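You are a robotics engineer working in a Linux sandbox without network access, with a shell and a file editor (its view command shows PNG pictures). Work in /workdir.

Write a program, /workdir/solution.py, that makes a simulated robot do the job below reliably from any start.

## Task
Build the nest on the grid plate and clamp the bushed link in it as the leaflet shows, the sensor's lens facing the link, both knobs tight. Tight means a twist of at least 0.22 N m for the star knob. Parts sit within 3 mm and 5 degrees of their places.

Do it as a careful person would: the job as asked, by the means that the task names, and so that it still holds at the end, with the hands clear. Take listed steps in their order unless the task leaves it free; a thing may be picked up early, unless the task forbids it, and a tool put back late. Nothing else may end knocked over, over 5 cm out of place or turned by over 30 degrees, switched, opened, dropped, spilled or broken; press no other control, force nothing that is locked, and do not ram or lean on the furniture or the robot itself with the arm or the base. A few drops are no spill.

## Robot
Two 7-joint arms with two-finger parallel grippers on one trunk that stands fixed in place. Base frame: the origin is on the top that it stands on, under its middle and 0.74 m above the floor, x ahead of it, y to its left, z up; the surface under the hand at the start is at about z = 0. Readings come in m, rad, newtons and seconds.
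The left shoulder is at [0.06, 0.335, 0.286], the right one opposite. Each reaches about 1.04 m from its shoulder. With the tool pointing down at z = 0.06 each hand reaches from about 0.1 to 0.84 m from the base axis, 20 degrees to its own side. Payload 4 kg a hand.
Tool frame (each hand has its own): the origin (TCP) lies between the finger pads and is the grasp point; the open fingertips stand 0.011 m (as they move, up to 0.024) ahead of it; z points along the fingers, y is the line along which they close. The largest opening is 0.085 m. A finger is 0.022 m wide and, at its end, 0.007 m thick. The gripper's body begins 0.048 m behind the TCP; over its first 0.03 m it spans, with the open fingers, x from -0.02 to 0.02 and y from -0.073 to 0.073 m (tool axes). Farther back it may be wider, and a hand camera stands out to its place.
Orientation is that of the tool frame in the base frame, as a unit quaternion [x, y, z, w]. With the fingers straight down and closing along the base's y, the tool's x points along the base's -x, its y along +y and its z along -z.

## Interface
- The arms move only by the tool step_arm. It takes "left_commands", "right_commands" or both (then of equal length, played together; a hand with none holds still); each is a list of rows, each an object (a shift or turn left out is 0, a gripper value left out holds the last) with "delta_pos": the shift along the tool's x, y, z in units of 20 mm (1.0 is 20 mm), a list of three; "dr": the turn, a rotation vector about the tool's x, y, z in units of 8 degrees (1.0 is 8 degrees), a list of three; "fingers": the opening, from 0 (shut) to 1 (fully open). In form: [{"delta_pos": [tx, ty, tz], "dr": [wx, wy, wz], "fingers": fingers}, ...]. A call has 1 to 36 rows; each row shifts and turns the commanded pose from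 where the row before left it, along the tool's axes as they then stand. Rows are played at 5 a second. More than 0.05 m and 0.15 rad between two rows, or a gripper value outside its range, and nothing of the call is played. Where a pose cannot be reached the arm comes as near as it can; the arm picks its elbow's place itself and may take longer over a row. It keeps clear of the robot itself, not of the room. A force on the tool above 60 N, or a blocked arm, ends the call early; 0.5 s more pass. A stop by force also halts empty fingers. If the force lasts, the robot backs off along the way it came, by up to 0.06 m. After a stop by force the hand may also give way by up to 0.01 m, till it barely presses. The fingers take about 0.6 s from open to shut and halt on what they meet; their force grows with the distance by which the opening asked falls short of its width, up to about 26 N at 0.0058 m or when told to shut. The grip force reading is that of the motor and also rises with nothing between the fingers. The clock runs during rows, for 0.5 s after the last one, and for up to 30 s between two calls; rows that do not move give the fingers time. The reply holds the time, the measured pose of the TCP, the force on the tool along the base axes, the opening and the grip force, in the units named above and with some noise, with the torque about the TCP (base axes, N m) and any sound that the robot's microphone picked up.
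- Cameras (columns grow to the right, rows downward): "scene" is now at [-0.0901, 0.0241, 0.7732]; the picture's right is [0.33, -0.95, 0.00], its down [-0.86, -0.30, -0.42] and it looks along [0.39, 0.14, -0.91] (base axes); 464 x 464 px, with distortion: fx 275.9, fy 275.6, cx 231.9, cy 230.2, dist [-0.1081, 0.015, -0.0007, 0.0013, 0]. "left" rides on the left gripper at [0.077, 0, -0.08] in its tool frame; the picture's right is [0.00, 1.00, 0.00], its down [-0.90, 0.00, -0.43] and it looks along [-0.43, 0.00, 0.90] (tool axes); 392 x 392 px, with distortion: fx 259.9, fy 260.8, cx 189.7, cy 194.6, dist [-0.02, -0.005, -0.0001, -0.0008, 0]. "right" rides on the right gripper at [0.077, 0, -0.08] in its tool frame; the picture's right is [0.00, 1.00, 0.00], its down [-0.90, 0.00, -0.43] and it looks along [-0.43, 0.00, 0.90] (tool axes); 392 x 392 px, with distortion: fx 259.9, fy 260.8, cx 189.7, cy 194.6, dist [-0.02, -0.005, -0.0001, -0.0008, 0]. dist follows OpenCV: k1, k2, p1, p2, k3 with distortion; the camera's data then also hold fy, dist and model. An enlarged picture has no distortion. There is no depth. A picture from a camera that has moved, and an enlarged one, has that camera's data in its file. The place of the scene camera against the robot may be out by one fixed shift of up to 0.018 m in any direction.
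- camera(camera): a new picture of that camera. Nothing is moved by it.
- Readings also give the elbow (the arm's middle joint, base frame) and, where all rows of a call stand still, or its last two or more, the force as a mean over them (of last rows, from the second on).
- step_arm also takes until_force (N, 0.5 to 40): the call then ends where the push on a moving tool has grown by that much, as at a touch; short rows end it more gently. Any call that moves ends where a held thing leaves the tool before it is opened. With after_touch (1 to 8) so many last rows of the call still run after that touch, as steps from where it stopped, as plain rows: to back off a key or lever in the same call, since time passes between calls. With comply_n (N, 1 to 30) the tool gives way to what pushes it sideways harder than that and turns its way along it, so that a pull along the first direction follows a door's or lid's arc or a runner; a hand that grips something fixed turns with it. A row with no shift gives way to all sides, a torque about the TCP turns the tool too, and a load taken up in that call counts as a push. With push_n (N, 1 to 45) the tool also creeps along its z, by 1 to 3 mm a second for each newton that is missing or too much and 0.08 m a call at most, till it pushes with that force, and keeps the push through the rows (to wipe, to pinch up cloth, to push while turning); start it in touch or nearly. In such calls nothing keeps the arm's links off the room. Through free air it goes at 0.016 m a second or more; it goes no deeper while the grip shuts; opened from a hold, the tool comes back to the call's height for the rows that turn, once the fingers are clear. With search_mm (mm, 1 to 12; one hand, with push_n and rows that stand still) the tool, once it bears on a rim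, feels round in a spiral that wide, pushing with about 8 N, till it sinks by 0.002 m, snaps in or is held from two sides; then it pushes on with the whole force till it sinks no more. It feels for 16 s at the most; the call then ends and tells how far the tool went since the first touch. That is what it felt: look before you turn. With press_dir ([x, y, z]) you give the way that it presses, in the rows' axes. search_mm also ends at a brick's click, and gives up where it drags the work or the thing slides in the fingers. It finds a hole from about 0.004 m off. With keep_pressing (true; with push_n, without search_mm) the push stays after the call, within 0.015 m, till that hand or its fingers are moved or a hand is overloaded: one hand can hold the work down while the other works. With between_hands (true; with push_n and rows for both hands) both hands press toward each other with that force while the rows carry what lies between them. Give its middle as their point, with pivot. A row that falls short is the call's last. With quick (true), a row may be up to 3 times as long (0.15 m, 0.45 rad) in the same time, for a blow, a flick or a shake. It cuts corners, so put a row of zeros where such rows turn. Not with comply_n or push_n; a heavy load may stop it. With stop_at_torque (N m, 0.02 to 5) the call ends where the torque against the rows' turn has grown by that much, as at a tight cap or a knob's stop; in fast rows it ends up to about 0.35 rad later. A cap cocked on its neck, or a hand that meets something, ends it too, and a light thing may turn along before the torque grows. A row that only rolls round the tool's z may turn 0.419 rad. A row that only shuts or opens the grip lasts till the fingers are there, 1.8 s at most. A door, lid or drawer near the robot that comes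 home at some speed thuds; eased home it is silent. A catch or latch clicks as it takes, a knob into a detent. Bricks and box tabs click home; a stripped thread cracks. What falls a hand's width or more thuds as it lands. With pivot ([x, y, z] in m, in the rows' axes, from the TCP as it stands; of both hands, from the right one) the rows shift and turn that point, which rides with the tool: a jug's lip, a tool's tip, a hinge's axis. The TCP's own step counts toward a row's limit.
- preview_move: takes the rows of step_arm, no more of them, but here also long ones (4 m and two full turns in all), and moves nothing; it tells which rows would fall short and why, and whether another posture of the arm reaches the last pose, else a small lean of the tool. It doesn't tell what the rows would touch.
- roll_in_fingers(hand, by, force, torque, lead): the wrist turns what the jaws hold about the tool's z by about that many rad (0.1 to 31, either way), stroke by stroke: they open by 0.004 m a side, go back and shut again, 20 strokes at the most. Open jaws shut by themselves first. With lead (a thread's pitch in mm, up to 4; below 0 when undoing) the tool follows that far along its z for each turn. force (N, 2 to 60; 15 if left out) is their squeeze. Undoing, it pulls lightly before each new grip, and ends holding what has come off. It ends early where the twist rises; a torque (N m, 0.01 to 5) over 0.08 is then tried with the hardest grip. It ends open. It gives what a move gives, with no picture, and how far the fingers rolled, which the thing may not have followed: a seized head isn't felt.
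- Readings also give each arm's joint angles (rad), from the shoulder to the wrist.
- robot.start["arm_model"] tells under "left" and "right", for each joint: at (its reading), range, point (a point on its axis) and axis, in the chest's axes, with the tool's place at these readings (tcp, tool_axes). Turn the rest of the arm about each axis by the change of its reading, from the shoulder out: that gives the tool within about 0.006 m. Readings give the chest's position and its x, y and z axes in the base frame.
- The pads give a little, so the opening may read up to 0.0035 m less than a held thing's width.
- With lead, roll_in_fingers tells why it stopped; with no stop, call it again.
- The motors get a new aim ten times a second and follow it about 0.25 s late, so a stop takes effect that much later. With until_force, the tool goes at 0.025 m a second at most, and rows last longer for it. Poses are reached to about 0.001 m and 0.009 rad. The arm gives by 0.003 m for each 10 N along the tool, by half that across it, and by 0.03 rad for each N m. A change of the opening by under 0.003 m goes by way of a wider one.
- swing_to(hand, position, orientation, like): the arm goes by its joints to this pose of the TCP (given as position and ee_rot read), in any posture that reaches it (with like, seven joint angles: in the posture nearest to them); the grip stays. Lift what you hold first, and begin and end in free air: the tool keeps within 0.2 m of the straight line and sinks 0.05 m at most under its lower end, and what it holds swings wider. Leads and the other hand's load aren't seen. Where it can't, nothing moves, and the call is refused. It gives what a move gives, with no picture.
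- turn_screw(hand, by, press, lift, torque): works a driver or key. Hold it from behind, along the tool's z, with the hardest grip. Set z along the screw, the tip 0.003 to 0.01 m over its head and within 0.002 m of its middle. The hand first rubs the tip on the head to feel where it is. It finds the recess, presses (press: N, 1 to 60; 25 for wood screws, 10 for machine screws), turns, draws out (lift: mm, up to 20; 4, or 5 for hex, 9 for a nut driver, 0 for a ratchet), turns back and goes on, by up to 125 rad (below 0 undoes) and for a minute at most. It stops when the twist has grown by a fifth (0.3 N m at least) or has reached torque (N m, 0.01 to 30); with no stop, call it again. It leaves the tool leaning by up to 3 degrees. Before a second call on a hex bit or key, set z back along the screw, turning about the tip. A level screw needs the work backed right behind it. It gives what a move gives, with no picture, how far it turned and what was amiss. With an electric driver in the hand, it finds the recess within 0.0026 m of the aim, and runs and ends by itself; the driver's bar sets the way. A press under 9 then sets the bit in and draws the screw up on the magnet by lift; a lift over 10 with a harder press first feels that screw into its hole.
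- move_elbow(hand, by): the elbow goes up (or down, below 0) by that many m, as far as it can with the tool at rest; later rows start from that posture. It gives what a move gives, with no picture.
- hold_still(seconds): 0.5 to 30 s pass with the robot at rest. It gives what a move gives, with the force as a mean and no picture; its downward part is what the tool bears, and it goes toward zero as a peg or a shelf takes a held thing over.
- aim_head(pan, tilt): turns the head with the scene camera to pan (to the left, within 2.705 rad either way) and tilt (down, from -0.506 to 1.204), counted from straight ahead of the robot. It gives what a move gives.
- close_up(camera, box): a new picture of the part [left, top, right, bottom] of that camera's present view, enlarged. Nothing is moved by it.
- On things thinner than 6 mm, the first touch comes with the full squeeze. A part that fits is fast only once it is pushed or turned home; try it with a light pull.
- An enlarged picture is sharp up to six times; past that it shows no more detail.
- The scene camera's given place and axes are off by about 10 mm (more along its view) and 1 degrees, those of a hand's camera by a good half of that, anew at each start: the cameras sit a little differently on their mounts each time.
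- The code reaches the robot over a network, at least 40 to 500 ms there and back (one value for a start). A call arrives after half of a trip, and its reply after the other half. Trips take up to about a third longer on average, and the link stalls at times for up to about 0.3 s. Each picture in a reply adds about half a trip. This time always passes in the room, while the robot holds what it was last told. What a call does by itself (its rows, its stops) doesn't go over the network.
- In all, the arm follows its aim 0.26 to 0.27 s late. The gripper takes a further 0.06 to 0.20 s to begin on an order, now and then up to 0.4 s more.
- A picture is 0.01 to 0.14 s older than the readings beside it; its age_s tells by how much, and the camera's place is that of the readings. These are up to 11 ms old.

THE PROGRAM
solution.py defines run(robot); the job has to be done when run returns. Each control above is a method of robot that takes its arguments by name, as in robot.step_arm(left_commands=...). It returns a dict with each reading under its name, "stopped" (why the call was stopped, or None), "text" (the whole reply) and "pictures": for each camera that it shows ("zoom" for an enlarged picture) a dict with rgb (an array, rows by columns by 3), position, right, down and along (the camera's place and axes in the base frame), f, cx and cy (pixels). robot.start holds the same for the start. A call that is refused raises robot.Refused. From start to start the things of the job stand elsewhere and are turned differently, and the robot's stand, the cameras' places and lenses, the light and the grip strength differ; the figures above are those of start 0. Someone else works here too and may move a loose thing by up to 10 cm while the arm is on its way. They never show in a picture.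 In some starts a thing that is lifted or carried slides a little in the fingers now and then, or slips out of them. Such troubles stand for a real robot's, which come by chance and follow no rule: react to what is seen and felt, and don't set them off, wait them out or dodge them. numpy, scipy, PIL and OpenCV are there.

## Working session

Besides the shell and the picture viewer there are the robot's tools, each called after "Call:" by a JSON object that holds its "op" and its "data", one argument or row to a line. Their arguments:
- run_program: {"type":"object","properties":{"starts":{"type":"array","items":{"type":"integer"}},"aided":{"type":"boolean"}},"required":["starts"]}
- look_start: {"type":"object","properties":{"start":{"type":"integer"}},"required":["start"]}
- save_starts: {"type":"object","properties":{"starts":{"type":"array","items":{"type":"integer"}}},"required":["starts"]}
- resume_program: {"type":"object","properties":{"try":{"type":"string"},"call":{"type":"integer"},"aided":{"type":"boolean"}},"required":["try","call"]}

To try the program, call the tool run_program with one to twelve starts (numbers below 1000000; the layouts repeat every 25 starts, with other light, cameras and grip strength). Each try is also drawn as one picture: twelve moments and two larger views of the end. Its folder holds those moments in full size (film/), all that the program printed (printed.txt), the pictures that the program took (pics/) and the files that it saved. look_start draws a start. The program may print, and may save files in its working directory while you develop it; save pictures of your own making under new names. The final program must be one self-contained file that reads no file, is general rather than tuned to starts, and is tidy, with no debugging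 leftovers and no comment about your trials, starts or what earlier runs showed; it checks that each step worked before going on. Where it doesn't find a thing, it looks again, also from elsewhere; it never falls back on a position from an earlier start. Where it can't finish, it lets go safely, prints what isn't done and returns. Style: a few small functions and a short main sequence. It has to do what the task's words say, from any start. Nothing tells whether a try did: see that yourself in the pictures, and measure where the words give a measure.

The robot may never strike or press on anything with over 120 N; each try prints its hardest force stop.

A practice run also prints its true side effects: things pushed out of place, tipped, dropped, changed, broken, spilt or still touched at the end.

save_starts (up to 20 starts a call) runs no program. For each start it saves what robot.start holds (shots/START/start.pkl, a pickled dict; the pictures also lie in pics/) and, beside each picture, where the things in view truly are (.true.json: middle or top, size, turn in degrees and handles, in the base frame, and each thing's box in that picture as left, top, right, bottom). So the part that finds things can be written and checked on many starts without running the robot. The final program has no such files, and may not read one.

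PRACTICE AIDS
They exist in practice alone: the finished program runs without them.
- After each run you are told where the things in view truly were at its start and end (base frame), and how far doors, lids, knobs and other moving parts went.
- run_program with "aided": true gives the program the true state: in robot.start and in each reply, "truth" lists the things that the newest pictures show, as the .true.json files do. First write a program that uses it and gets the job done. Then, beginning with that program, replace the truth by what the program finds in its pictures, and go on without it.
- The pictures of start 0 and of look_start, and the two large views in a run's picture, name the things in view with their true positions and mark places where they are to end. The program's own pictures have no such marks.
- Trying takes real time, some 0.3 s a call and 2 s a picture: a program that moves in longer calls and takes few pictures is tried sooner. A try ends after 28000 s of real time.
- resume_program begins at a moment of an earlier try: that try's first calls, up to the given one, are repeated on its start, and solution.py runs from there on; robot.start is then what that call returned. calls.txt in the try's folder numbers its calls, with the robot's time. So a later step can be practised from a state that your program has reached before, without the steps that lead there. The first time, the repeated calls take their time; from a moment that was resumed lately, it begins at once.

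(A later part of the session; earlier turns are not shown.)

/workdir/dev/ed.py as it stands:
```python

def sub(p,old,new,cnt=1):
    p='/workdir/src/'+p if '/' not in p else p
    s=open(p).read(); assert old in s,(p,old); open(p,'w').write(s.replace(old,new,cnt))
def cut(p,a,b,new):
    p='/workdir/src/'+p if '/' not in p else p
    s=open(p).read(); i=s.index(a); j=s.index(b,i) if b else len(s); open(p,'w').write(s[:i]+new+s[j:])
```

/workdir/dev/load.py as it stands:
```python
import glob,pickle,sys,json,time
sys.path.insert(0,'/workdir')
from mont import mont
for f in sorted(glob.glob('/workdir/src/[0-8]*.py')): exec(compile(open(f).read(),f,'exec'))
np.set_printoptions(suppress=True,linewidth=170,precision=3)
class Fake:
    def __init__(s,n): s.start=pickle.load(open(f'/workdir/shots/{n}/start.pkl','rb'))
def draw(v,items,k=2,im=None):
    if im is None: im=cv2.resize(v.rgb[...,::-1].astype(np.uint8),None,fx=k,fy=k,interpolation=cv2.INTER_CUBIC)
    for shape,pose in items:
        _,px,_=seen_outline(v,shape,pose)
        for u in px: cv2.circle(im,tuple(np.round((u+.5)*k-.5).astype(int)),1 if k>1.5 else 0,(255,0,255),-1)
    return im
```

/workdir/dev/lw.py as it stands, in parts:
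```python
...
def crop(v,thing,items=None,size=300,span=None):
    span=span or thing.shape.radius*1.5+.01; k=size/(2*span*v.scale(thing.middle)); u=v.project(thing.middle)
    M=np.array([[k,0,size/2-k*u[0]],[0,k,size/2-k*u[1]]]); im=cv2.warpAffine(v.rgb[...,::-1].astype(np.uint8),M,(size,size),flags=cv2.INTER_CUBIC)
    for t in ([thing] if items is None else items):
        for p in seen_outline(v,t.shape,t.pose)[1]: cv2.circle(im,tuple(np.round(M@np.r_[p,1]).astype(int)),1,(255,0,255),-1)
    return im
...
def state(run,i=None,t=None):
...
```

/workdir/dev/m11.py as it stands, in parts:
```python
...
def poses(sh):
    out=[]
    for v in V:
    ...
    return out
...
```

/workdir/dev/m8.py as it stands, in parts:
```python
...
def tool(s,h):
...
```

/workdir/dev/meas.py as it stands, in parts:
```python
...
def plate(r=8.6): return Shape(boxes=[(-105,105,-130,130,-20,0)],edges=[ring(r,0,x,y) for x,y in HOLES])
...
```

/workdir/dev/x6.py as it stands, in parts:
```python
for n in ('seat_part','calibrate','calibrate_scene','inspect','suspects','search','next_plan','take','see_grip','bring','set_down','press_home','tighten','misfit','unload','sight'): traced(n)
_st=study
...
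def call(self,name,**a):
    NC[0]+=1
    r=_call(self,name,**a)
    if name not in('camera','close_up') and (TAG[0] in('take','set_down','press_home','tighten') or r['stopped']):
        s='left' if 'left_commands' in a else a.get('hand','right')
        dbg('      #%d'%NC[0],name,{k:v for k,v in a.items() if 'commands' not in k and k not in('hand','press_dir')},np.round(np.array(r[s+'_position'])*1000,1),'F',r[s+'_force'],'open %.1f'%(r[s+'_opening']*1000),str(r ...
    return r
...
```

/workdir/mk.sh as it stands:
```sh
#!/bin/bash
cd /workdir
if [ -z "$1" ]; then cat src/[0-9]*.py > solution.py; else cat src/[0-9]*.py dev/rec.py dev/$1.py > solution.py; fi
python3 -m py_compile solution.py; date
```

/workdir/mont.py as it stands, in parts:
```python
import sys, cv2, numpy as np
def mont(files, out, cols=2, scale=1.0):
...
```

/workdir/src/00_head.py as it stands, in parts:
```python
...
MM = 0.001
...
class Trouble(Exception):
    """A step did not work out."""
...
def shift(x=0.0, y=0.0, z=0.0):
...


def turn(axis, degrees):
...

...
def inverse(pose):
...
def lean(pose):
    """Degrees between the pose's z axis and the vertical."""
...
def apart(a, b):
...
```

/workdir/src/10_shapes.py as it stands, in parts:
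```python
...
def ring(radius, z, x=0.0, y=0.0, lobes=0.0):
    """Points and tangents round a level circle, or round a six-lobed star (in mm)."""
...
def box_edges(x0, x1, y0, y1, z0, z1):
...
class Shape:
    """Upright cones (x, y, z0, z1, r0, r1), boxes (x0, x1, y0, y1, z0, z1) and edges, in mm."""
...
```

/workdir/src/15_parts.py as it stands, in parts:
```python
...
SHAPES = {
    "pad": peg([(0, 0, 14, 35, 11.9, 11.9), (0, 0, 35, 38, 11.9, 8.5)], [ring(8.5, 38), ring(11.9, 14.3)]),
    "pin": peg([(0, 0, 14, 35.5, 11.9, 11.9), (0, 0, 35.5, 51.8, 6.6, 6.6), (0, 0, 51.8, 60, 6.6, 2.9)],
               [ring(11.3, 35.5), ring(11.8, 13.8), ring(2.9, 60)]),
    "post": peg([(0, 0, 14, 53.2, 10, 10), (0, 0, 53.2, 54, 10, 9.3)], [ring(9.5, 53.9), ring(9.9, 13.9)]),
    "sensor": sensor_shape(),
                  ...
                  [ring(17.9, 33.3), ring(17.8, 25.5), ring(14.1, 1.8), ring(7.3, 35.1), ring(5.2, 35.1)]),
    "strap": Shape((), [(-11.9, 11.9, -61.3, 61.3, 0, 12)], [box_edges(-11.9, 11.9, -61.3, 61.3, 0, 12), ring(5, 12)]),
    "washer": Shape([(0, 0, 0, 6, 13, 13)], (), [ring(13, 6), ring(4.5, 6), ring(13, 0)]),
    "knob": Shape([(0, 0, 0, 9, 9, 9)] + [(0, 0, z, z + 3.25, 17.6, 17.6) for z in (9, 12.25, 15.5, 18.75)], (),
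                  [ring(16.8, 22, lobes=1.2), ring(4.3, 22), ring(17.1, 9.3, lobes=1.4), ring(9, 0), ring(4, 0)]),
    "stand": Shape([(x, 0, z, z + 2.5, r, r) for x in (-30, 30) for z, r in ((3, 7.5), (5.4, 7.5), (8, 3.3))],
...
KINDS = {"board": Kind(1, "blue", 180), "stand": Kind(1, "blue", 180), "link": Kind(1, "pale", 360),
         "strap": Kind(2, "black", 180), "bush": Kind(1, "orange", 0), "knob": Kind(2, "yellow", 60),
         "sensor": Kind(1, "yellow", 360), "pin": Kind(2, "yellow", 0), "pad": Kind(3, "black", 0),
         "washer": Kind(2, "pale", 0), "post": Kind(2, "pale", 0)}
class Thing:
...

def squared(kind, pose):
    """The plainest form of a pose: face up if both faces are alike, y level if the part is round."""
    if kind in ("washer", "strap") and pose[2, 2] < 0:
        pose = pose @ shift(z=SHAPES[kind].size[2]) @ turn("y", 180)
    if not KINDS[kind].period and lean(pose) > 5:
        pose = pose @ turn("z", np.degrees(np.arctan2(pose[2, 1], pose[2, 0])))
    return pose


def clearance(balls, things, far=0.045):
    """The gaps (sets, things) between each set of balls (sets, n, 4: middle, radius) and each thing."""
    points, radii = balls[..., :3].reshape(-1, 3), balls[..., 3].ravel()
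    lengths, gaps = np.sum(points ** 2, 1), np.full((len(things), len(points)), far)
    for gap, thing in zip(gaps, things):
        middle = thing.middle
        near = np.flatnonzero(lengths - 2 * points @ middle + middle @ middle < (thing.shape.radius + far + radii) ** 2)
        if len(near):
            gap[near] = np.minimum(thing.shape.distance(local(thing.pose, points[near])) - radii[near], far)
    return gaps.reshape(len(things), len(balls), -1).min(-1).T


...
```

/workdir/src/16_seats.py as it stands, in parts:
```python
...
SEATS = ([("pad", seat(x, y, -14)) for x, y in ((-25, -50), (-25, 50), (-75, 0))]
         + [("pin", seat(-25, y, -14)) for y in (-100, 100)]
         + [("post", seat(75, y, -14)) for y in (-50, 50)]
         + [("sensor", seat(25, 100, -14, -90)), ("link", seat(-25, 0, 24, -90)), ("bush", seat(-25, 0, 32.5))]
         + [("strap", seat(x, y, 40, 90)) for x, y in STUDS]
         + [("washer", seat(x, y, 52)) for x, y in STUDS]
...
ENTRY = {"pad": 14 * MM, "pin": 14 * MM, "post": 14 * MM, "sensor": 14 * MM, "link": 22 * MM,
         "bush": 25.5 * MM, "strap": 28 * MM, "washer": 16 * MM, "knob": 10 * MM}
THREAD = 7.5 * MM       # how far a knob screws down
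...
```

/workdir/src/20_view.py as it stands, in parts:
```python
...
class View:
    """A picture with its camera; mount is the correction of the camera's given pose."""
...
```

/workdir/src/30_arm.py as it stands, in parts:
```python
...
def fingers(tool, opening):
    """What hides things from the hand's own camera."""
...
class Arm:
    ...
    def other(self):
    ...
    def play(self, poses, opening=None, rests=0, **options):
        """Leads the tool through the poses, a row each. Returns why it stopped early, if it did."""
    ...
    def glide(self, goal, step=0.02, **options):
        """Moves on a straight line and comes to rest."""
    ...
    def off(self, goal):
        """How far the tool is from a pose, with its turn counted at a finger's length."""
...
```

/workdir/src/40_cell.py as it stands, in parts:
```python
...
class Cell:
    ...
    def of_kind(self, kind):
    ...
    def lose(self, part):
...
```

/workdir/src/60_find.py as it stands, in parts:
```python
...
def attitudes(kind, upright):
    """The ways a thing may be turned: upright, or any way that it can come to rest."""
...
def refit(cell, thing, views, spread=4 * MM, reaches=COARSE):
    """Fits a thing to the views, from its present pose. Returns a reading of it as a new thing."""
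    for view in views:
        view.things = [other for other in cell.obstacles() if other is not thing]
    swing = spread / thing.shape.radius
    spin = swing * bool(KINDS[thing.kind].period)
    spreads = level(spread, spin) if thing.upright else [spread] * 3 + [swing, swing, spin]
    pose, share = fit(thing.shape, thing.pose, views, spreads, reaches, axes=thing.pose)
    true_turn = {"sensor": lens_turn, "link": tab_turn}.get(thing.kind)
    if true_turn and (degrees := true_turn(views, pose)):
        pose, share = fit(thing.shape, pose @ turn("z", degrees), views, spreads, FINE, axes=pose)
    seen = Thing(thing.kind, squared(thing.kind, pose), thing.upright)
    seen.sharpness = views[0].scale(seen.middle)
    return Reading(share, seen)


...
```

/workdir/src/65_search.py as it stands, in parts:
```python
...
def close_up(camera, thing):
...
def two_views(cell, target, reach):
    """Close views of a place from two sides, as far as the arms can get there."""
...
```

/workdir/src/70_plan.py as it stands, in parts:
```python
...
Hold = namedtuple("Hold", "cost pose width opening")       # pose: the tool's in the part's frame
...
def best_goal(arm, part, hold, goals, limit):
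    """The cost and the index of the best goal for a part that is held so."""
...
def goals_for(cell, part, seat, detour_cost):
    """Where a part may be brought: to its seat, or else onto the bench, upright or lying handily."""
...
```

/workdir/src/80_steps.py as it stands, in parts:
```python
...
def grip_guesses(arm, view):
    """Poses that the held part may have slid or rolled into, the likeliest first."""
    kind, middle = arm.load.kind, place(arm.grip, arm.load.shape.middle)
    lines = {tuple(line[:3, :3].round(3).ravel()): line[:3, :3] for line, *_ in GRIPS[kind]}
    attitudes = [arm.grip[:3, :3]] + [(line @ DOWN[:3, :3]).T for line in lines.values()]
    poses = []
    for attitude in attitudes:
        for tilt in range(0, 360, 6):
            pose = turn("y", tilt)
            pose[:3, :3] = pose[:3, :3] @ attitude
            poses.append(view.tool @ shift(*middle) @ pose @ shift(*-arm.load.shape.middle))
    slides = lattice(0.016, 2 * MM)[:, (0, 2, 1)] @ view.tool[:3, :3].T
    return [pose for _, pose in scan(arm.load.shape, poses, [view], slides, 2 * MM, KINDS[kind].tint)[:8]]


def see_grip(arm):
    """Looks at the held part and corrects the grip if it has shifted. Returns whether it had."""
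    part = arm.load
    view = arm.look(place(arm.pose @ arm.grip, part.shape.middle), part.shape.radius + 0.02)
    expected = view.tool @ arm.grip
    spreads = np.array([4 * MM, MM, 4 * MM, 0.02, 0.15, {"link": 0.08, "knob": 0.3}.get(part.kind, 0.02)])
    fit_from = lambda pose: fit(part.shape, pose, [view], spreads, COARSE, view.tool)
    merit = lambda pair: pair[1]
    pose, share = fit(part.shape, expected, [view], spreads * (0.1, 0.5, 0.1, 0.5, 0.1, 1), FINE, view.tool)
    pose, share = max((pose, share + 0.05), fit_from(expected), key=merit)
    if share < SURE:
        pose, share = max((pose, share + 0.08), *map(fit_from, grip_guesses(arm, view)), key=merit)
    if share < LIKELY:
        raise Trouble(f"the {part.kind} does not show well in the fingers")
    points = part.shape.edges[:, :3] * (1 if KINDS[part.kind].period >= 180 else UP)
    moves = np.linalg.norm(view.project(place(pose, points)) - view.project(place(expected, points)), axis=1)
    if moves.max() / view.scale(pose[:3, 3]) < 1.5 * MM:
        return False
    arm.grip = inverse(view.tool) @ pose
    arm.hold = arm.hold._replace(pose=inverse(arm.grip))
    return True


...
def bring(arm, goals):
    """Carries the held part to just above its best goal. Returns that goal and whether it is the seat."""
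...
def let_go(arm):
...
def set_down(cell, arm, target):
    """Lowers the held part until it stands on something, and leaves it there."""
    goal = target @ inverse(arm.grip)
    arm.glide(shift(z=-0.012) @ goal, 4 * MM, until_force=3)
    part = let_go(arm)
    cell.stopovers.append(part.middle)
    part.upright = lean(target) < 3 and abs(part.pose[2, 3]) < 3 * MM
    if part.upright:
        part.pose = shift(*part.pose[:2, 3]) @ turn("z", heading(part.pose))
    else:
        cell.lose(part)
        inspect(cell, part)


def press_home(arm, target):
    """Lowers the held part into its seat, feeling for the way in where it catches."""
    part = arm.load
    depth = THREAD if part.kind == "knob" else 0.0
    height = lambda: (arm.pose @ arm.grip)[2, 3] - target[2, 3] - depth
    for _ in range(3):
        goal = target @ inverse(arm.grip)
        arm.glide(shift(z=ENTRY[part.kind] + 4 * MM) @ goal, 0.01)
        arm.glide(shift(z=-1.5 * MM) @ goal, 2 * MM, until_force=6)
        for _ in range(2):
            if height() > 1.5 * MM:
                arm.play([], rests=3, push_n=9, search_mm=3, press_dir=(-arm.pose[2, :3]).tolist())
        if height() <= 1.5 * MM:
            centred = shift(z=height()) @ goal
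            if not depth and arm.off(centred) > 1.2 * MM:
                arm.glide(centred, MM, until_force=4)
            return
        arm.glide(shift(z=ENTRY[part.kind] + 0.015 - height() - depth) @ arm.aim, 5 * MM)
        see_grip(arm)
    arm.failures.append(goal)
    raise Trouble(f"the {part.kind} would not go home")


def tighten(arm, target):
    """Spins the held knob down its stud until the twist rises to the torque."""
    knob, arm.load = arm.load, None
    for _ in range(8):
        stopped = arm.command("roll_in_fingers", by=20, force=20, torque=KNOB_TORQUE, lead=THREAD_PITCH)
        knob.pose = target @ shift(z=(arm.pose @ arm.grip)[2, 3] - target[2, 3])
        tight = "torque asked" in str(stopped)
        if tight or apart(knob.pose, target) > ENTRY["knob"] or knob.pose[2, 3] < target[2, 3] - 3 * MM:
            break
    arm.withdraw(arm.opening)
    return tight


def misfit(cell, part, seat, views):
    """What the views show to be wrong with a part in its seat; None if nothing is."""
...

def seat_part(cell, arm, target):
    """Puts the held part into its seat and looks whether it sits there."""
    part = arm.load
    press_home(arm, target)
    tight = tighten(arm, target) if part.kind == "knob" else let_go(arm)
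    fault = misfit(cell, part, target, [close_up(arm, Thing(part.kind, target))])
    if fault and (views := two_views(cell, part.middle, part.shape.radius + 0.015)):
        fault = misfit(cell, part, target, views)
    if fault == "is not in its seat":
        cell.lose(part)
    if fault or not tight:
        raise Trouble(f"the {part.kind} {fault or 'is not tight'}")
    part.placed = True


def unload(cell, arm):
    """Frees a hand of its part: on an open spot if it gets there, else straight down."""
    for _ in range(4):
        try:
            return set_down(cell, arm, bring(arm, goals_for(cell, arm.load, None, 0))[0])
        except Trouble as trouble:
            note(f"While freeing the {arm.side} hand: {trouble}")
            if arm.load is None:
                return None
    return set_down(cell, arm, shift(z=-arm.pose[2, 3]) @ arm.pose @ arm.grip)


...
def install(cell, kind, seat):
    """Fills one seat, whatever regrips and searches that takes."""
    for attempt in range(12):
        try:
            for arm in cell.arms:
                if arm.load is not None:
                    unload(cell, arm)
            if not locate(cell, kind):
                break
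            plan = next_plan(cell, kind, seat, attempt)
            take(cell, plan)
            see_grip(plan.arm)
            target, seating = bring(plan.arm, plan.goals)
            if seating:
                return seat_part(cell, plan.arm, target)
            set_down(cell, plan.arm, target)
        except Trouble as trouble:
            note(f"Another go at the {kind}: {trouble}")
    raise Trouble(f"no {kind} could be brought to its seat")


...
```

```bash
cd /workdir; show(){ awk -v a=$2 -v b=$3 '$2>=a && $2<=b' runs/$1/debug.txt | cut -c1-260; }; show 015_start15 975 1290; echo; show 015_start17 680 790
```

```text
 1412   977 126       #397 swing_to {'position': [0.38361839770398154, 0.2610149588911298, 0.17606969650012677], 'like': [0.1039341496014832, 0.3025, -0.0405, 1.97875, -0.07725, 0.9684999999999999, -0.44399999999999995], 'orientation': [0.9827812778183006, 0.1
 1415   980 126       #398 swing_to {'position': [0.3652783979579283, 0.4321930270086737, 0.19268054752790337], 'like': [-0.3961317007970336, 0.235, -0.027, 2.0025, -0.0515, 0.979, -0.296], 'orientation': [0.9390978456271277, 0.34075375455870055, -0.0366084439
 1417   982 126       #399 swing_to {'position': [0.2645104017280733, 0.5661171610335476, 0.20839348808613506], 'like': [-0.8961975511955503, 0.16749999999999998, -0.0135, 2.02625, -0.02575, 0.9895, -0.148], 'orientation': [0.8661731670787408, 0.49916817056115
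 1419   985 126       #400 swing_to {'position': [0.11370631171314943, 0.6274803385845817, 0.22313297062774107], 'like': [-1.3962634015940671, 0.1, 0.0, 2.05, 0.0, 1.0, 0.0], 'orientation': [0.7659801390324887, 0.6428499492160552, -0.0032718895453015934, 0.002
 1420   986 126       #401 step_arm {} [ 113.6 -627.5  222.7] F [0.8, 0.7, -0.2] open 45.6 None
 1424   990 126       #402 swing_to {'position': [0.3764817834353356, -0.49397521656781046, 0.17563683463591154], 'like': [-0.4747505186444535, 0.28551243685694466, 0.006992672674157484, 1.9938237948889994, -0.0003083101951788695, 0.8649514844628907, 0.8895660
 1427   994 126       #403 swing_to {'position': [0.42481553267856165, -0.15943305154885895, 0.11703563400679529], 'like': [0.4324989627110929, 0.47502487371388935, -0.0020146546516850317, 1.9336475897779988, 0.001383379609642261, 0.7329029689257813, 1.7721321
 1429   995 126       #404 swing_to {'position': [0.4248158253002248, -0.15943297283038568, 0.08243388658095757], 'like': [0.43291465634684123, 0.5438169117435845, -0.0014633477226298724, 1.9683744181409397, 0.0012807535293216275, 0.6293849521089723, 1.7722468
 1429   995 126   travel right [ 0.425 -0.159  0.082] off 0.7 dt 9.1 
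 1429   995 126 > sight  right knob[ 424.8 -159.4   11. ] l0 h21
 1430   995 127 study right [] []
 1432   995 128     refit 0.75 knob[ 424.1 -159.8   11. ] l0 h22 d [-0.7 -0.4  0. ] dh 0.4
 1434   998 128       #407 step_arm {} [ 424.2 -159.9   63.8] F [0.3, 0.3, -0.2] open 45.6 None
 1436  1001 128       #408 step_arm {'until_force': 5} [ 424.6 -159.4   32.8] F [-0.9, 0.2, 0.3] open 45.6 None
 1438  1004 128       #409 step_arm {} [ 424.7 -159.4   32.9] F [-0.9, -0.2, 0.2] open 34.7 None
 1442  1006 128       #410 step_arm {} [ 423.9 -160.    82.8] F [0.7, -0.4, -1.0] open 34.7 None
 1442  1006 128 > see_grip right
 1443  1006 129     inhand 0.86 [-0.1  0.   0. ] [-0.3  0.8  0. ]
 1443  1006 129     inhand 0.88 [-0.2  0.1  0.1] [-0.7  0.9 -0.2]
 1443  1006 129 < see_grip False
 1443  1006 129 > bring right 
 1452  1012 129   travel right [0.305 0.2   0.158] off 1.3 dt 6.0 
 1452  1012 129 > see_grip right
 1454  1012 130     inhand 0.83 [-0.1 -0.   0. ] [ -0.2   0.8 -10.4]
 1454  1012 130     inhand 0.84 [ 0.1 -0.  -0.2] [ -0.4   1.2 -10.6]
 1454  1012 130 < see_grip False
 1454  1012 130 < bring [, True]
 1454  1012 130 > seat_part  right 
 1454  1012 130 > press_home right 
 1457  1015 130       #415 step_arm {} [305.4 199.9 138.2] F [0.5, 0.8, -0.3] open 33.8 None
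 1460  1017 130       #416 step_arm {'until_force': 6} [305.2 200.  130.1] F [-0.4, -0.1, 0.9] open 34.0 stopped in row 7 (right hand): the force on the tool changed by as much as was asked; the commanded pose now lies on the row's line, as far along as the to
 1460  1017 130 > tighten right 
 1537  1084 130       #417 roll_in_fingers {'by': 20, 'force': 20, 'torque': 0.35, 'lead': 1.25} [304.9 200.2 128. ] F [-0.6, -1.0, 0.4] open 50.6 None
 1608  1145 130       #418 roll_in_fingers {'by': 20, 'force': 20, 'torque': 0.35, 'lead': 1.25} [305.4 200.  125.6] F [0.2, 0.8, 0.3] open 50.6 None
 1670  1201 130       #419 roll_in_fingers {'by': 20, 'force': 20, 'torque': 0.35, 'lead': 1.25} [304.8 200.3 125. ] F [-0.6, -0.4, 0.8] open 50.6 the twist at the wrist rose to the torque asked for
 1671  1202 130       #420 step_arm {} [304.8 200.3 125.1] F [-0.4, 0.4, -0.6] open 50.6 None
 1673  1204 130       #421 step_arm {} [304.9 200.  174.6] F [0.0, -0.4, -0.1] open 50.6 None
 1673  1204 130 < tighten True
 1674  1204 131 > misfit  knob[305.  200.1 103.1] l0 h60  []
 1675  1204 131     refit 0.36 knob[304.8 200.1 100.8] l1 h62 d [-0.2 -0.  -0.2] dh 2.5
 1675  1204 131 < misfit is not in its seat
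 1676  1207 131   travel right [0.3   0.2   0.211] off 0.5 dt 2.4 dq 0.01
 1686  1217 132   travel right [0.285 0.214 0.208] off 0.3 dt 8.6 dq 0.05
 1687  1217 133 > misfit  knob[305.  200.1 101. ] l0 h60  [, ]
 1688  1217 133     refit 0.41 knob[304.4 200.5 100.4] l4 h67 d [-0.6  0.3 -0.6] dh 7.4
 1688  1217 133 < misfit sits askew
 1688  1217 133 NOTE Another go at the knob: the knob sits askew
 1688  1217 133 > next_plan  knob  1
 1688  1217 133 < next_plan plan knob[304.4 200.5 100.4] l4 h67 right cost 0.3 hold 0.0 slant 4 w35 open 45
 1688  1217 133 > take  plan knob[304.4 200.5 100.4] l4 h67 right cost 0.3 hold 0.0 slant 4 w35 open 45
 1690  1220 133       #428 step_arm {} [285.3 213.8 207.7] F [0.6, 0.1, 0.1] open 45.5 None
 1692  1222 133       #429 swing_to {'position': [0.3057292013393025, 0.19953399002221026, 0.1717618282178185], 'like': [1.0859513603389543, 0.7497299104352511, -0.01830180276952652, 1.1913710379106819, -0.06549537963716039, 1.1891146799035364, 1.4104473482776
 1692  1222 133   travel right [0.306 0.2   0.172] off 0.4 dt 2.2 
 1692  1222 133 > sight  right knob[304.4 200.5 100.4] l4 h67
 1695  1222 135     refit 0.37 knob[304.5 200.5 100.2] l4 h67 d [ 0.   0.  -0.1] dh -0.0
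 1695  1222 135 study right [] []
 1697  1222 136     refit 0.36 knob[304.5 200.6 100. ] l5 h68 d [ 0.1  0.1 -0.4] dh 0.3
 1699  1226 136       #433 step_arm {} [305.6 199.4 151.1] F [0.7, 0.9, 0.0] open 45.5 None
 1701  1229 136       #434 step_arm {'until_force': 5} [306.  200.2 121.1] F [-0.5, 0.7, 0.3] open 45.5 None
 1703  1230 136       #435 step_arm {} [305.1 199.8 120.7] F [-2.7, -0.9, 0.6] open 36.0 None
 1710  1233 136       #436 step_arm {} [305.5 200.1 121.2] F [-1.6, -2.5, 2.1] open 36.0 stopped in row 8 (right hand): the arm was blocked; the commanded pose is now the measured one
 1710  1233 136 > see_grip right
 1712  1233 137     inhand 0.65 [ 0.2  0.  -0.3] [ -0.2  -1.7 -14.9]
 1712  1233 137     inhand 0.82 [-0.   0.1 -0.2] [ -0.6  -3.4 -16.5]
 1712  1233 137 < see_grip False
 1712  1233 137 > bring right 
 1721  1237 137   travel right [0.304 0.201 0.157] off 34.0 dt 4.1 
 1721  1237 137 > see_grip right
 1723  1237 138     inhand 0.39 [ 0.4 -0.1  0.4] [-0.1 -0.6 -8.4]
 1723  1237 138     inhand 0.84 [-0.   0.1  1.4] [ -0.7   0.8 -20.7]
 1723  1237 138 < see_grip False
 1723  1237 138 < bring [, True]
 1723  1237 138 > seat_part  right 
 1723  1237 138 > press_home right 
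 1731  1240 138       #441 step_arm {} [304.3 200.8 123.1] F [-1.8, -1.8, -3.1] open 35.6 stopped in row 4 (right hand): the arm was blocked; the commanded pose is now the measured one
 1734  1242 138       #442 step_arm {'until_force': 6} [304.3 200.7 123.1] F [0.2, 1.5, -2.5] open 35.6 stopped in row 3 (right hand): the force on the tool changed by as much as was asked; the commanded pose now lies on the row's line, as far along as the too
 1734  1242 138 > tighten right 
 1754  1255 138       #443 roll_in_fingers {'by': 20, 'force': 20, 'torque': 0.35, 'lead': 1.25} [304.5 201.2 123.2] F [0.6, -0.1, 0.4] open 53.4 the twist at the wrist rose to the torque asked for
 1755  1256 138       #444 step_arm {} [304.5 201.2 123.2] F [0.5, -0.2, 0.8] open 53.4 None
 1756  1258 138       #445 step_arm {} [304.4 200.8 173.5] F [0.8, -0.9, 0.4] open 53.4 None
 1756  1258 138 < tighten True
 1758  1258 139 > misfit  knob[305.  200.1 102.5] l0 h60  []
 1758  1258 139     refit 0.36 knob[304.7 200.4 101.3] l1 h63 d [-0.3  0.3  0.2] dh 3.3
 1758  1258 139 < misfit is not in its seat
 1759  1261 139   travel right [0.308 0.196 0.211] off 0.8 dt 2.5 dq 0.01
 1767  1271 140   travel right [0.328 0.194 0.208] off 0.4 dt 8.5 dq 0.03
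 1768  1271 141 > misfit  knob[305.  200.1 101. ] l0 h60  [, ]
 1769  1271 141     refit 0.39 knob[304.9 199.9 100.4] l1 h65 d [-0.1 -0.2 -0.7] dh 5.0
 1769  1271 141 NOTE A knob is in its place.
 1769  1271 141 > next_plan  knob  0
 1769  1271 141 < next_plan plan knob[120.8 154.5  11. ] l0 h45 right cost 0.3 hold 0.0 slant 0 w35 open 45
 1769  1271 141 > take  plan knob[120.8 154.5  11. ] l0 h45 right cost 0.3 hold 0.0 slant 0 w35 open 45
 1770  1274 141       #452 step_arm {} [328.2 194.2 207.6] F [0.1, -0.5, 0.3] open 45.2 None
 1773  1277 141       #453 swing_to {'position': [0.12076080921758803, 0.15449917374270988, 0.11709834669483793], 'like': [1.4439286869218948, 0.6251286734798581, 0.0009782892079624626, 1.6376417730337518, -0.0007588912165585883, 0.8788040637255019, -0.6546199
 1774  1278 141       #454 swing_to {'position': [0.12076083042488026, 0.15449955938785842, 0.08243388658095757], 'like': [1.4440592556816345, 0.6806206985951128, 0.0011854124239084275, 1.6700569074790959, -0.0010735467374595052, 0.7908988051410609, -0.6543538
 1774  1278 141   travel right [0.121 0.154 0.082] off 0.4 dt 4.5 
 1774  1278 141 > sight  right knob[120.8 154.5  11. ] l0 h45
 1776  1278 142 study right [] []
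 1777  1278 143     refit 0.78 knob[120.5 154.6  11. ] l0 h44 d [-0.3  0.1  0. ] dh -0.7
 1779  1282 143       #457 step_arm {} [120.  154.   62.6] F [0.7, 1.3, 0.2] open 45.2 None
 1781  1285 143       #458 step_arm {'until_force': 5} [120.4 154.   32. ] F [0.3, -0.1, -0.2] open 45.2 None
 1783  1287 143       #459 step_arm {} [120.5 154.2  32.2] F [-0.1, 0.5, -0.5] open 35.8 None
 1786  1290 143       #460 step_arm {} [120.8 153.9  83.5] F [0.3, 0.7, -0.8] open 35.8 None
 1786  1290 143 > see_grip right
 1787  1290 144     inhand 0.90 [0.  0.1 0. ] [-0.4  0.3  0. ]
 1788  1290 144     inhand 0.91 [0.  0.1 0. ] [-0.8  0.5 -0.1]
 1788  1290 144 < see_grip False
 1788  1290 144 > bring right 

 1081   681 133       #315 swing_to {'position': [0.306599606701217, 0.6177156716563339, 0.17274868844667335], 'like': [-0.8726739077312928, 0.33578042061708396, -0.007230853077046399, 1.9289207601018523, 0.00017298736250686238, 0.8804981818896747, -0.35505805
 1083   684 133       #316 swing_to {'position': [0.4806599067632198, 0.47520423618613006, 0.1023470391026989], 'like': [-0.3353478154625858, 0.573560841234168, -0.00046170615409279846, 1.8068415202037043, 0.00034597472501372476, 0.7609963637793493, -0.7121161
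 1083   684 133   travel left [0.481 0.475 0.102] off 0.9 dt 4.8 
 1083   684 133 > sight  left bush[480.7 475.2  17.2] l0 h0
 1085   684 134 study left [] []
 1086   684 135     refit 0.80 bush[481.  474.8  17.2] l0 h0 d [ 0.3 -0.4  0. ] dh 0.0
 1088   686 135       #319 step_arm {} [480.9 475.9  82.7] F [-0.5, 0.2, 0.1] open 46.0 None
 1091   689 135       #320 step_arm {'until_force': 5} [482.1 475.1  52.4] F [-1.2, -0.2, -0.9] open 46.0 None
 1093   690 135       #321 step_arm {} [482.2 475.2  52.7] F [-0.2, 0.9, 0.8] open 34.9 None
 1096   693 135       #322 step_arm {} [480.5 475.6 102.7] F [-0.1, -0.2, -0.4] open 34.9 None
 1096   693 135 > see_grip left
 1097   693 136     inhand 0.76 [ 0.5  0.2 -0.2] [ 0.4 -0.2  0. ]
 1097   693 136     inhand 0.78 [ 0.7  0.2 -0.6] [ 0.5 -0.2  0. ]
 1097   693 136 < see_grip False
 1097   693 136 > bring left 
 1107   699 136   travel left [0.306 0.25  0.168] off 0.5 dt 6.0 
 1107   699 136 > see_grip left
 1108   699 137     inhand 0.79 [ 0.3  0.2 -0.2] [ 0.5 -0.4  0. ]
 1108   699 137     inhand 0.80 [ 0.6  0.2 -0.4] [ 0.5 -0.4  0. ]
 1108   699 137 < see_grip False
 1108   699 137 < bring [, True]
 1108   699 137 > seat_part  left 
 1108   699 137 > press_home left 
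 1111   701 137       #328 step_arm {} [305.7 249.6 148.1] F [-0.3, 0.9, -0.2] open 34.9 None
 1114   703 137       #329 step_arm {'until_force': 6} [305.6 250.3 141.3] F [0.1, 0.1, 0.1] open 34.9 stopped in row 6 (left hand): the force on the tool changed by as much as was asked; the commanded pose now lies on the row's line, as far along as the tool 
 1160   722 137       #330 step_arm {'push_n': 9, 'search_mm': 3} [306.7 247.7 116.9] F [1.1, 2.2, 5.5] open 34.9 None
 1164   724 137       #331 step_arm {'until_force': 4} [306.2 248.3 116.7] F [-1.0, -0.1, 0.5] open 34.9 stopped in row 5 (left hand): the force on the tool changed by as much as was asked; the commanded pose now lies on the row's line, as far along as the too
 1169   727 138 > misfit  bush[305.4 248.1  81.2] l0 h-59  []
 1169   727 138     refit 0.89 bush[305.8 247.9  81.6] l0 h-60 d [ 1.1 -2.1 -0.5] dh -0.0
 1169   727 138 < misfit sits askew
 1170   729 138   travel left [0.302 0.248 0.194] off 0.5 dt 1.9 dq 0.05
 1175   737 139   travel left [0.286 0.231 0.191] off 0.6 dt 6.6 dq 0.31
 1177   737 140 > misfit  bush[305.8 247.9  81.6] l0 h-60  [, ]
 1177   737 140     refit 0.86 bush[305.9 247.8  81.6] l0 h-60 d [ 1.2 -2.2 -0.5] dh -0.0
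 1177   737 140 < misfit sits askew
 1177   737 140 NOTE Another go at the bush: the bush sits askew
 1177   737 140 > next_plan  bush  1
 1178   737 140 < next_plan plan bush[305.9 247.8  81.6] l0 h-60 right cost 3.7 hold 1.2 slant 0 w36 open 46
 1178   737 140 > take  plan bush[305.9 247.8  81.6] l0 h-60 right cost 3.7 hold 1.2 slant 0 w36 open 46
 1182   742 140       #340 swing_to {'position': [0.29871880816655627, 0.45671730928840715, 0.20488176905755892], 'like': [-0.4781317007970336, 0.051500000000000004, -0.1455, 2.1875, 0.18, 0.9085, 0.72], 'orientation': [0.9669711155580852, -0.24590009161907356
 1185   746 140       #341 swing_to {'position': [0.1136434096350461, 0.6275581490224567, 0.22307652618812035], 'like': [-1.3962634015940671, 0.1, 0.0, 2.05, 0.0, 1.0, 0.0], 'orientation': [0.7659135486278092, 0.6429292139767252, -0.003307685141471962, 0.00274
 1187   747 140       #342 step_arm {} [ 113.9 -627.8  223.7] F [-0.6, 1.0, 0.6] open 45.8 None
 1190   750 140       #343 swing_to {'position': [0.3488945922034016, -0.6011145890478226, 0.22951507074402577], 'like': [-0.7533586622214237, 0.293073244492858, 0.002527707917458396, 1.774365220069925, 0.002417023983167085, 1.0800128046744153, -0.425514238051
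 1192   752 140       #344 swing_to {'position': [0.5405097113446281, -0.38461492989276014, 0.2212054436440946], 'like': [-0.11171732444284732, 0.48714648898571594, 0.0030554158349167916, 1.4997304401398501, 0.00283404796633417, 1.1580256093488306, -0.84802847
 1194   755 140       #345 swing_to {'position': [0.5453059208918679, -0.0471739260215715, 0.19975989133571853], 'like': [0.529924013335729, 0.6812197334785739, 0.0035831237523751874, 1.2250956602097753, 0.003251071949501255, 1.2360384140232459, -1.27054271415
 1197   758 140       #346 swing_to {'position': [0.30565936856239795, 0.24782375065734674, 0.16671512937774055], 'like': [1.1715653511143054, 0.8752929779714319, 0.004110831669833583, 0.9504608802797003, 0.0036680959326683403, 1.3140512186976612, -1.693056952
 1197   758 140   travel right [0.306 0.248 0.167] off 0.5 dt 10.5 
 1197   758 140 > sight  right bush[305.9 247.8  81.6] l0 h-60
 1198   758 141 study right [] []
 1199   758 142     refit 0.91 bush[306.  248.   80.9] l0 h-60 d [ 0.1  0.3 -0.7] dh -0.0
 1201   760 142       #349 step_arm {} [305.6 248.8 146.1] F [-1.0, -0.2, 0.2] open 45.8 None
 1203   763 142       #350 step_arm {'until_force': 5} [305.8 248.5 116. ] F [-0.4, 0.0, 0.0] open 45.8 None
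 1206   765 142       #351 step_arm {} [305.9 248.6 116.4] F [-0.1, 0.0, 0.3] open 34.8 None
 1209   767 142       #352 step_arm {} [305.3 247.3 164.5] F [0.7, 0.5, -0.3] open 34.8 None
 1209   767 142 > see_grip right
 1210   767 143     inhand 0.80 [-0.2  0.1 -0.3] [ 0.2 -0.4 -0. ]
 1211   767 143     inhand 0.81 [-0.3  0.  -0.3] [ 0.3 -0.5 -0. ]
 1211   767 143 < see_grip False
 1211   767 143 > bring right 
 1212   768 143   travel right [0.305 0.25  0.168] off 0.9 dt 1.7 
 1212   768 143 > see_grip right
 1214   768 144     inhand 0.80 [-0.3  0.1 -0.3] [ 0.1 -0.5 -0. ]
 1214   768 144     inhand 0.80 [-0.3  0.1 -0.3] [ 0.2 -0.6 -0. ]
 1214   768 144 < see_grip False
 1214   768 144 < bring [, True]
 1214   768 144 > seat_part  right 
 1214   768 144 > press_home right 
 1217   771 144       #356 step_arm {} [304.7 250.6 146.9] F [0.5, -0.1, -0.5] open 34.8 None
 1221   773 144       #357 step_arm {'until_force': 6} [304.2 250.8 142.3] F [0.3, -0.4, 0.7] open 34.8 stopped in row 7 (right hand): the force on the tool changed by as much as was asked; the commanded pose now lies on the row's line, as far along as the too
 1239   781 144       #358 step_arm {'push_n': 9, 'search_mm': 3} [305.5 247.8 116.7] F [-0.9, -0.1, 1.2] open 34.8 stopped in row 3 (right hand): it sank and bears again, or is held from two sides; the commanded pose is now the measured one
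 1244   783 144       #359 step_arm {'until_force': 4} [304.  249.1 116.5] F [0.8, -0.5, -0.2] open 34.8 None
 1250   786 145 > misfit  bush[304.4 249.1  81. ] l0 h-60  []
 1250   786 145     refit 0.92 bush[303.8 249.5  81.2] l0 h-60 d [-0.9 -0.5 -0.9] dh -0.0
 1250   786 145 NOTE A bush is in its place.
 1250   786 145 > next_plan  strap  0
 1250   786 145 < next_plan plan strap[306.5 -23.    6. ] l0 h22 left cost 2.2 hold 0.0 slant 0 w24 open 34
 1250   786 145 > take  plan strap[306.5 -23.    6. ] l0 h22 left cost 2.2 hold 0.0 slant 0 w24 open 34
 1254   790 145       #363 swing_to {'position': [0.5462588822753394, -0.04361476894546645, 0.2003328151905782], 'like': [0.5344341496014832, 0.68725, 0.01575, 1.2115, -0.01725, 1.2445, -1.263], 'orientation': [0.9312419187813571, -0.36438716182715986, -0.0029
```

```bash
cd /workdir; export OMP_NUM_THREADS=1; cat > /tmp/e.py <<'E'
exec(open('/workdir/dev/ed.py').read())
sub('60_find.py','''    pose, share = fit(thing.shape, thing.pose, views, spreads, reaches, axes=thing.pose)
''','''    starts = [thing.pose @ turn("z", yaw) for yaw in ((0, 20, 40) if thing.kind == "knob" else (0,))]
    pose, share = max((fit(thing.shape, start, views, spreads, reaches, axes=start) for start in starts),
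                      key=lambda pair: pair[1])
''')
sub('80_steps.py','''            centred = shift(z=height()) @ goal
            if not depth and arm.off(centred) > 1.2 * MM:
                arm.glide(centred, MM, until_force=4)
''','''            centred = shift(z=height() + 0.3 * MM) @ goal
            if not depth and arm.off(centred) > 1.2 * MM:
                arm.glide(centred, MM, until_force=9)
''')
sub('80_steps.py','''            poses.append(view.tool @ shift(*middle) @ pose @ shift(*-arm.load.shape.middle))
''','''            pose = shift(*middle) @ pose @ shift(*-arm.load.shape.middle)
            pose[1, 3] *= attitude is attitudes[0]      # the jaws centre what they square
            poses.append(view.tool @ pose)
''')
sub('80_steps.py','''    for _ in range(4):
        try:
            return set_down(cell, arm, bring(arm, goals_for(cell, arm.load, None, 0))[0])
''','''    for drop in (0, 3 * MM, 8 * MM, 16 * MM):
        arm.load.pose = arm.pose @ arm.grip
        goals = goals_for(cell, arm.load, None, 0)
        try:
            return set_down(cell, arm, bring(arm, goals._replace(poses=shift(z=drop) @ goals.poses))[0])
''')
sub('80_steps.py','arm.glide(shift(z=-0.012) @ goal, 4 * MM, until_force=3)','arm.glide(shift(z=-0.025) @ goal, 4 * MM, until_force=3)')
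E
python3 /tmp/e.py; cat > dev/t24.py <<'E'
exec(open('/workdir/dev/load.py').read()); exec(open('/workdir/dev/lw.py').read())
def view(cell,d,i):
    e=d['log'][i]; v=View(e['pic']); v.pose=e['pose']; v.white=e['white']; v.tool=e['tool']; a=cell.arms[e['cam']=='right']; v.hand=[fingers(v.tool,a.opening)]; return a,v
cell,d,i=state('015_start15',i=130); a,v=view(cell,d,130)
k=min(cell.of_kind('knob'),key=lambda p:apart(p.pose,a.pose)); print(misfit(cell,k,cell.plate.pose@SEATS[-2][1],[v]), refit(cell,k,[v],2*MM).share)
del d
ims=[]
for i in (99,105):
    cell,d,_=state('015_start13',i=i); a,v=view(cell,d,i)
    a.look=lambda *x:v; a.hold=Hold(0,inverse(a.grip),.025,.03)
    g0=a.grip.copy(); _f=fit
    def fit(*x,**k):
        r=_f(*x,**k); print('%.2f'%r[1],end=' '); return r
    print(see_grip(a)); fit=_f; print(g0); print(a.grip)
    ims.append(crop(v,Thing('strap',v.tool@a.grip),size=500,span=.07))
    for drop in (0,3*MM,8*MM):
        a.load.pose=a.pose@a.grip; goals=goals_for(cell,a.load,None,0); goals=goals._replace(poses=shift(z=drop)@goals.poses)
        print(best_goal(a,a.load,a.hold,goals,goals.costs.max()+50))
mont(ims,'/workdir/v/a.png',2)
E
python3 dev/t24.py
```

```text
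None 0.7638963922596999
0.29 0.46 0.85 0.87 0.43 0.37 0.34 0.38 0.26 0.40 True
[[-0.063 -0.916 -0.397 -0.02 ]
 [-0.994  0.091 -0.053  0.003]
 [ 0.084  0.391 -0.916  0.042]
 [ 0.     0.     0.     1.   ]]
[[-0.007  0.919  0.394 -0.025]
 [-1.    -0.016  0.018  0.   ]
 [ 0.023 -0.393  0.919  0.032]
 [ 0.     0.     0.     1.   ]]
(np.float64(6.200973141058864), np.int64(344))
(np.float64(6.1916728833293755), np.int64(344))
(np.float64(6.177344419585334), np.int64(344))
0.11 0.16 0.68 0.81 0.65 0.88 0.62 0.73 0.57 0.64 True
[[ 0.061  0.911  0.408  0.011]
 [ 0.989 -0.11   0.097 -0.003]
 [ 0.134  0.397 -0.908  0.041]
 [ 0.     0.     0.     1.   ]]
[[ 0.008  0.641 -0.768  0.007]
 [-1.     0.006 -0.005 -0.   ]
 [ 0.001  0.768  0.641  0.041]
 [ 0.     0.     0.     1.   ]]
(np.float64(2.919920135573569), np.int64(561))
(np.float64(2.919923477758242), np.int64(561))
(np.float64(2.9199237591793734), np.int64(561))
```

View /workdir/v/a.png

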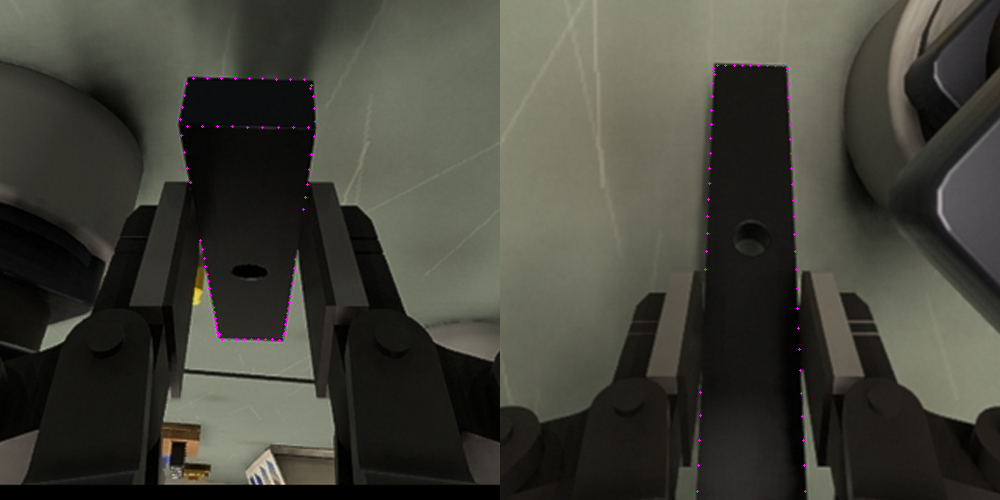

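```bash
cd /workdir; export OMP_NUM_THREADS=1; cat > /tmp/e.py <<'E'
exec(open('/workdir/dev/ed.py').read())
sub('15_parts.py','''    "strap": Shape((), [(-11.9, 11.9, -61.3, 61.3, 0, 12)], [box_edges(-11.9, 11.9, -61.3, 61.3, 0, 12), ring(5, 12)]),
    "washer": Shape([(0, 0, 0, 6, 13, 13)], (), [ring(13, 6), ring(4.5, 6), ring(13, 0)]),
''','''    "strap": Shape((), [(-11.9, 11.9, -61.3, 61.3, 0, 12)],
                   [box_edges(-11.9, 11.9, -61.3, 61.3, 0, 12), ring(5, 12), ring(5, 0)]),
    "washer": Shape([(0, 0, 0, 6, 13, 13)], (), [ring(r, z) for r in (13, 4.5) for z in (6, 0)]),
''')
cut('15_parts.py','def squared(','def clearance','''def faces(kind, pose):
    """The pose, and the same turned over if the part's two faces are alike."""
    return [pose] + [pose @ shift(z=SHAPES[kind].size[2]) @ turn("y", 180)] * (kind in ("washer", "strap"))


def squared(kind, pose):
    """The plainest form of a pose: face up if both faces are alike, y level if the part is round."""
    pose = min(faces(kind, pose), key=lean)
    if not KINDS[kind].period and lean(pose) > 5:
        pose = pose @ turn("z", np.degrees(np.arctan2(pose[2, 1], pose[2, 0])))
    return pose


def nearest_twin(kind, pose, other):
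    """Of the poses that give much the same outline, the one that is turned most like the other."""
    step = {"sensor": 90, "link": 180}.get(kind, KINDS[kind].period or 3)
    twins = [face @ turn("z", spin) for face in faces(kind, pose) for spin in range(0, 360, step)]
    return max(twins, key=lambda twin: np.sum(twin[:3, :3] * other[:3, :3]))


''')
sub('80_steps.py','''    points = part.shape.edges[:, :3] * (1 if''','''    pose = nearest_twin(part.kind, pose, expected)
    points = part.shape.edges[:, :3] * (1 if''')
cut('80_steps.py','def press_home','def tighten','''def press_home(arm, target):
    """Lowers the held part into its seat, feeling for the way in. Lifts it off again if that fails."""
    entry, depth = ENTRY[arm.load.kind], THREAD * (arm.load.kind == "knob")
    height = lambda: (arm.pose @ arm.grip)[2, 3] - target[2, 3]
    goal = target @ inverse(arm.grip)
    arm.glide(shift(z=entry + 4 * MM) @ goal, 0.01)
    arm.glide(shift(z=-1.5 * MM) @ goal, 2 * MM, until_force=6)
    for _ in range(2):
        if height() > depth + 1.5 * MM:
            arm.play([], rests=3, push_n=9, search_mm=3, press_dir=(-arm.pose[2, :3]).tolist())
    if height() > depth + 1.5 * MM:
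        arm.failures.append(goal)
        arm.glide(shift(z=entry + 0.025 - height()) @ arm.aim, 5 * MM)
        return False
    centred = shift(z=height() + 0.3 * MM) @ goal
    if not depth and arm.off(centred) > 1.2 * MM:
        arm.glide(centred, MM, until_force=9)
    return True


''')
cut('80_steps.py','def seat_part','def unload','''def settle(cell, arm, target):
    """Leaves the held part in its seat and looks whether it sits well there."""
    part = arm.load
    tight = tighten(arm, target) if part.kind == "knob" else let_go(arm)
    fault = misfit(cell, part, target, [close_up(arm, Thing(part.kind, target))])
    if fault and (views := two_views(cell, part.middle, part.shape.radius + 0.015)):
        fault = misfit(cell, part, target, views)
    if fault == "is not in its seat":
        cell.lose(part)
    if fault or not tight:
        raise Trouble(f"the {part.kind} {fault or 'is not tight'}")
    part.placed = True


def deliver(cell, arm, goals):
    """Brings the held part into its seat, or to a stopover from where it can be taken better."""
    for _ in range(3):
        see_grip(arm)
        target, seating = bring(arm, goals)
        if not seating:
            return set_down(cell, arm, target)
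        if press_home(arm, target):
            return settle(cell, arm, target)
    raise Trouble(f"the {arm.load.kind} would not go home")


''')
sub('80_steps.py','''            see_grip(plan.arm)
            target, seating = bring(plan.arm, plan.goals)
            if seating:
                return seat_part(cell, plan.arm, target)
            set_down(cell, plan.arm, target)
''','''            deliver(cell, plan.arm, plan.goals)
            if plan.part.placed:
                return
''')
sub('/workdir/dev/x6.py',"'seat_part'","'settle'")
sub('/workdir/dev/x6.py',"if 'commands' not in k and k not in('hand','press_dir')","if 'commands' not in k and k not in('hand','press_dir','position','like','orientation')")
E
python3 /tmp/e.py; python3 dev/t24.py; ./mk.sh x6
```

```text
None 0.7638963922596999
0.29 0.46 0.84 0.85 0.42 0.34 0.35 0.38 0.84 0.41 True
[[-0.063 -0.916 -0.397 -0.02 ]
 [-0.994  0.091 -0.053  0.003]
 [ 0.084  0.391 -0.916  0.042]
 [ 0.     0.     0.     1.   ]]
[[-0.006 -0.918 -0.396 -0.02 ]
 [-1.     0.016 -0.022  0.001]
 [ 0.026  0.396 -0.918  0.043]
 [ 0.     0.     0.     1.   ]]
(np.float64(1.1053435149133328), np.int64(9))
(np.float64(0.7057500943652251), np.int64(9))
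(np.float64(0.5416727112240913), np.int64(9))
0.11 0.16 0.81 0.81 0.62 0.73 0.57 0.57 0.64 0.57 True
[[ 0.061  0.911  0.408  0.011]
 [ 0.989 -0.11   0.097 -0.003]
 [ 0.134  0.397 -0.908  0.041]
 [ 0.     0.     0.     1.   ]]
[[-0.009  0.628  0.778 -0.001]
 [ 1.     0.007  0.007 -0.   ]
 [-0.001  0.778 -0.628  0.048]
 [ 0.     0.     0.     1.   ]]
(np.float64(3.0871844109371276), np.int64(200))
(np.float64(3.0867713599950117), np.int64(200))
(np.float64(3.0860978797633414), np.int64(200))
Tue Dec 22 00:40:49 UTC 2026
```

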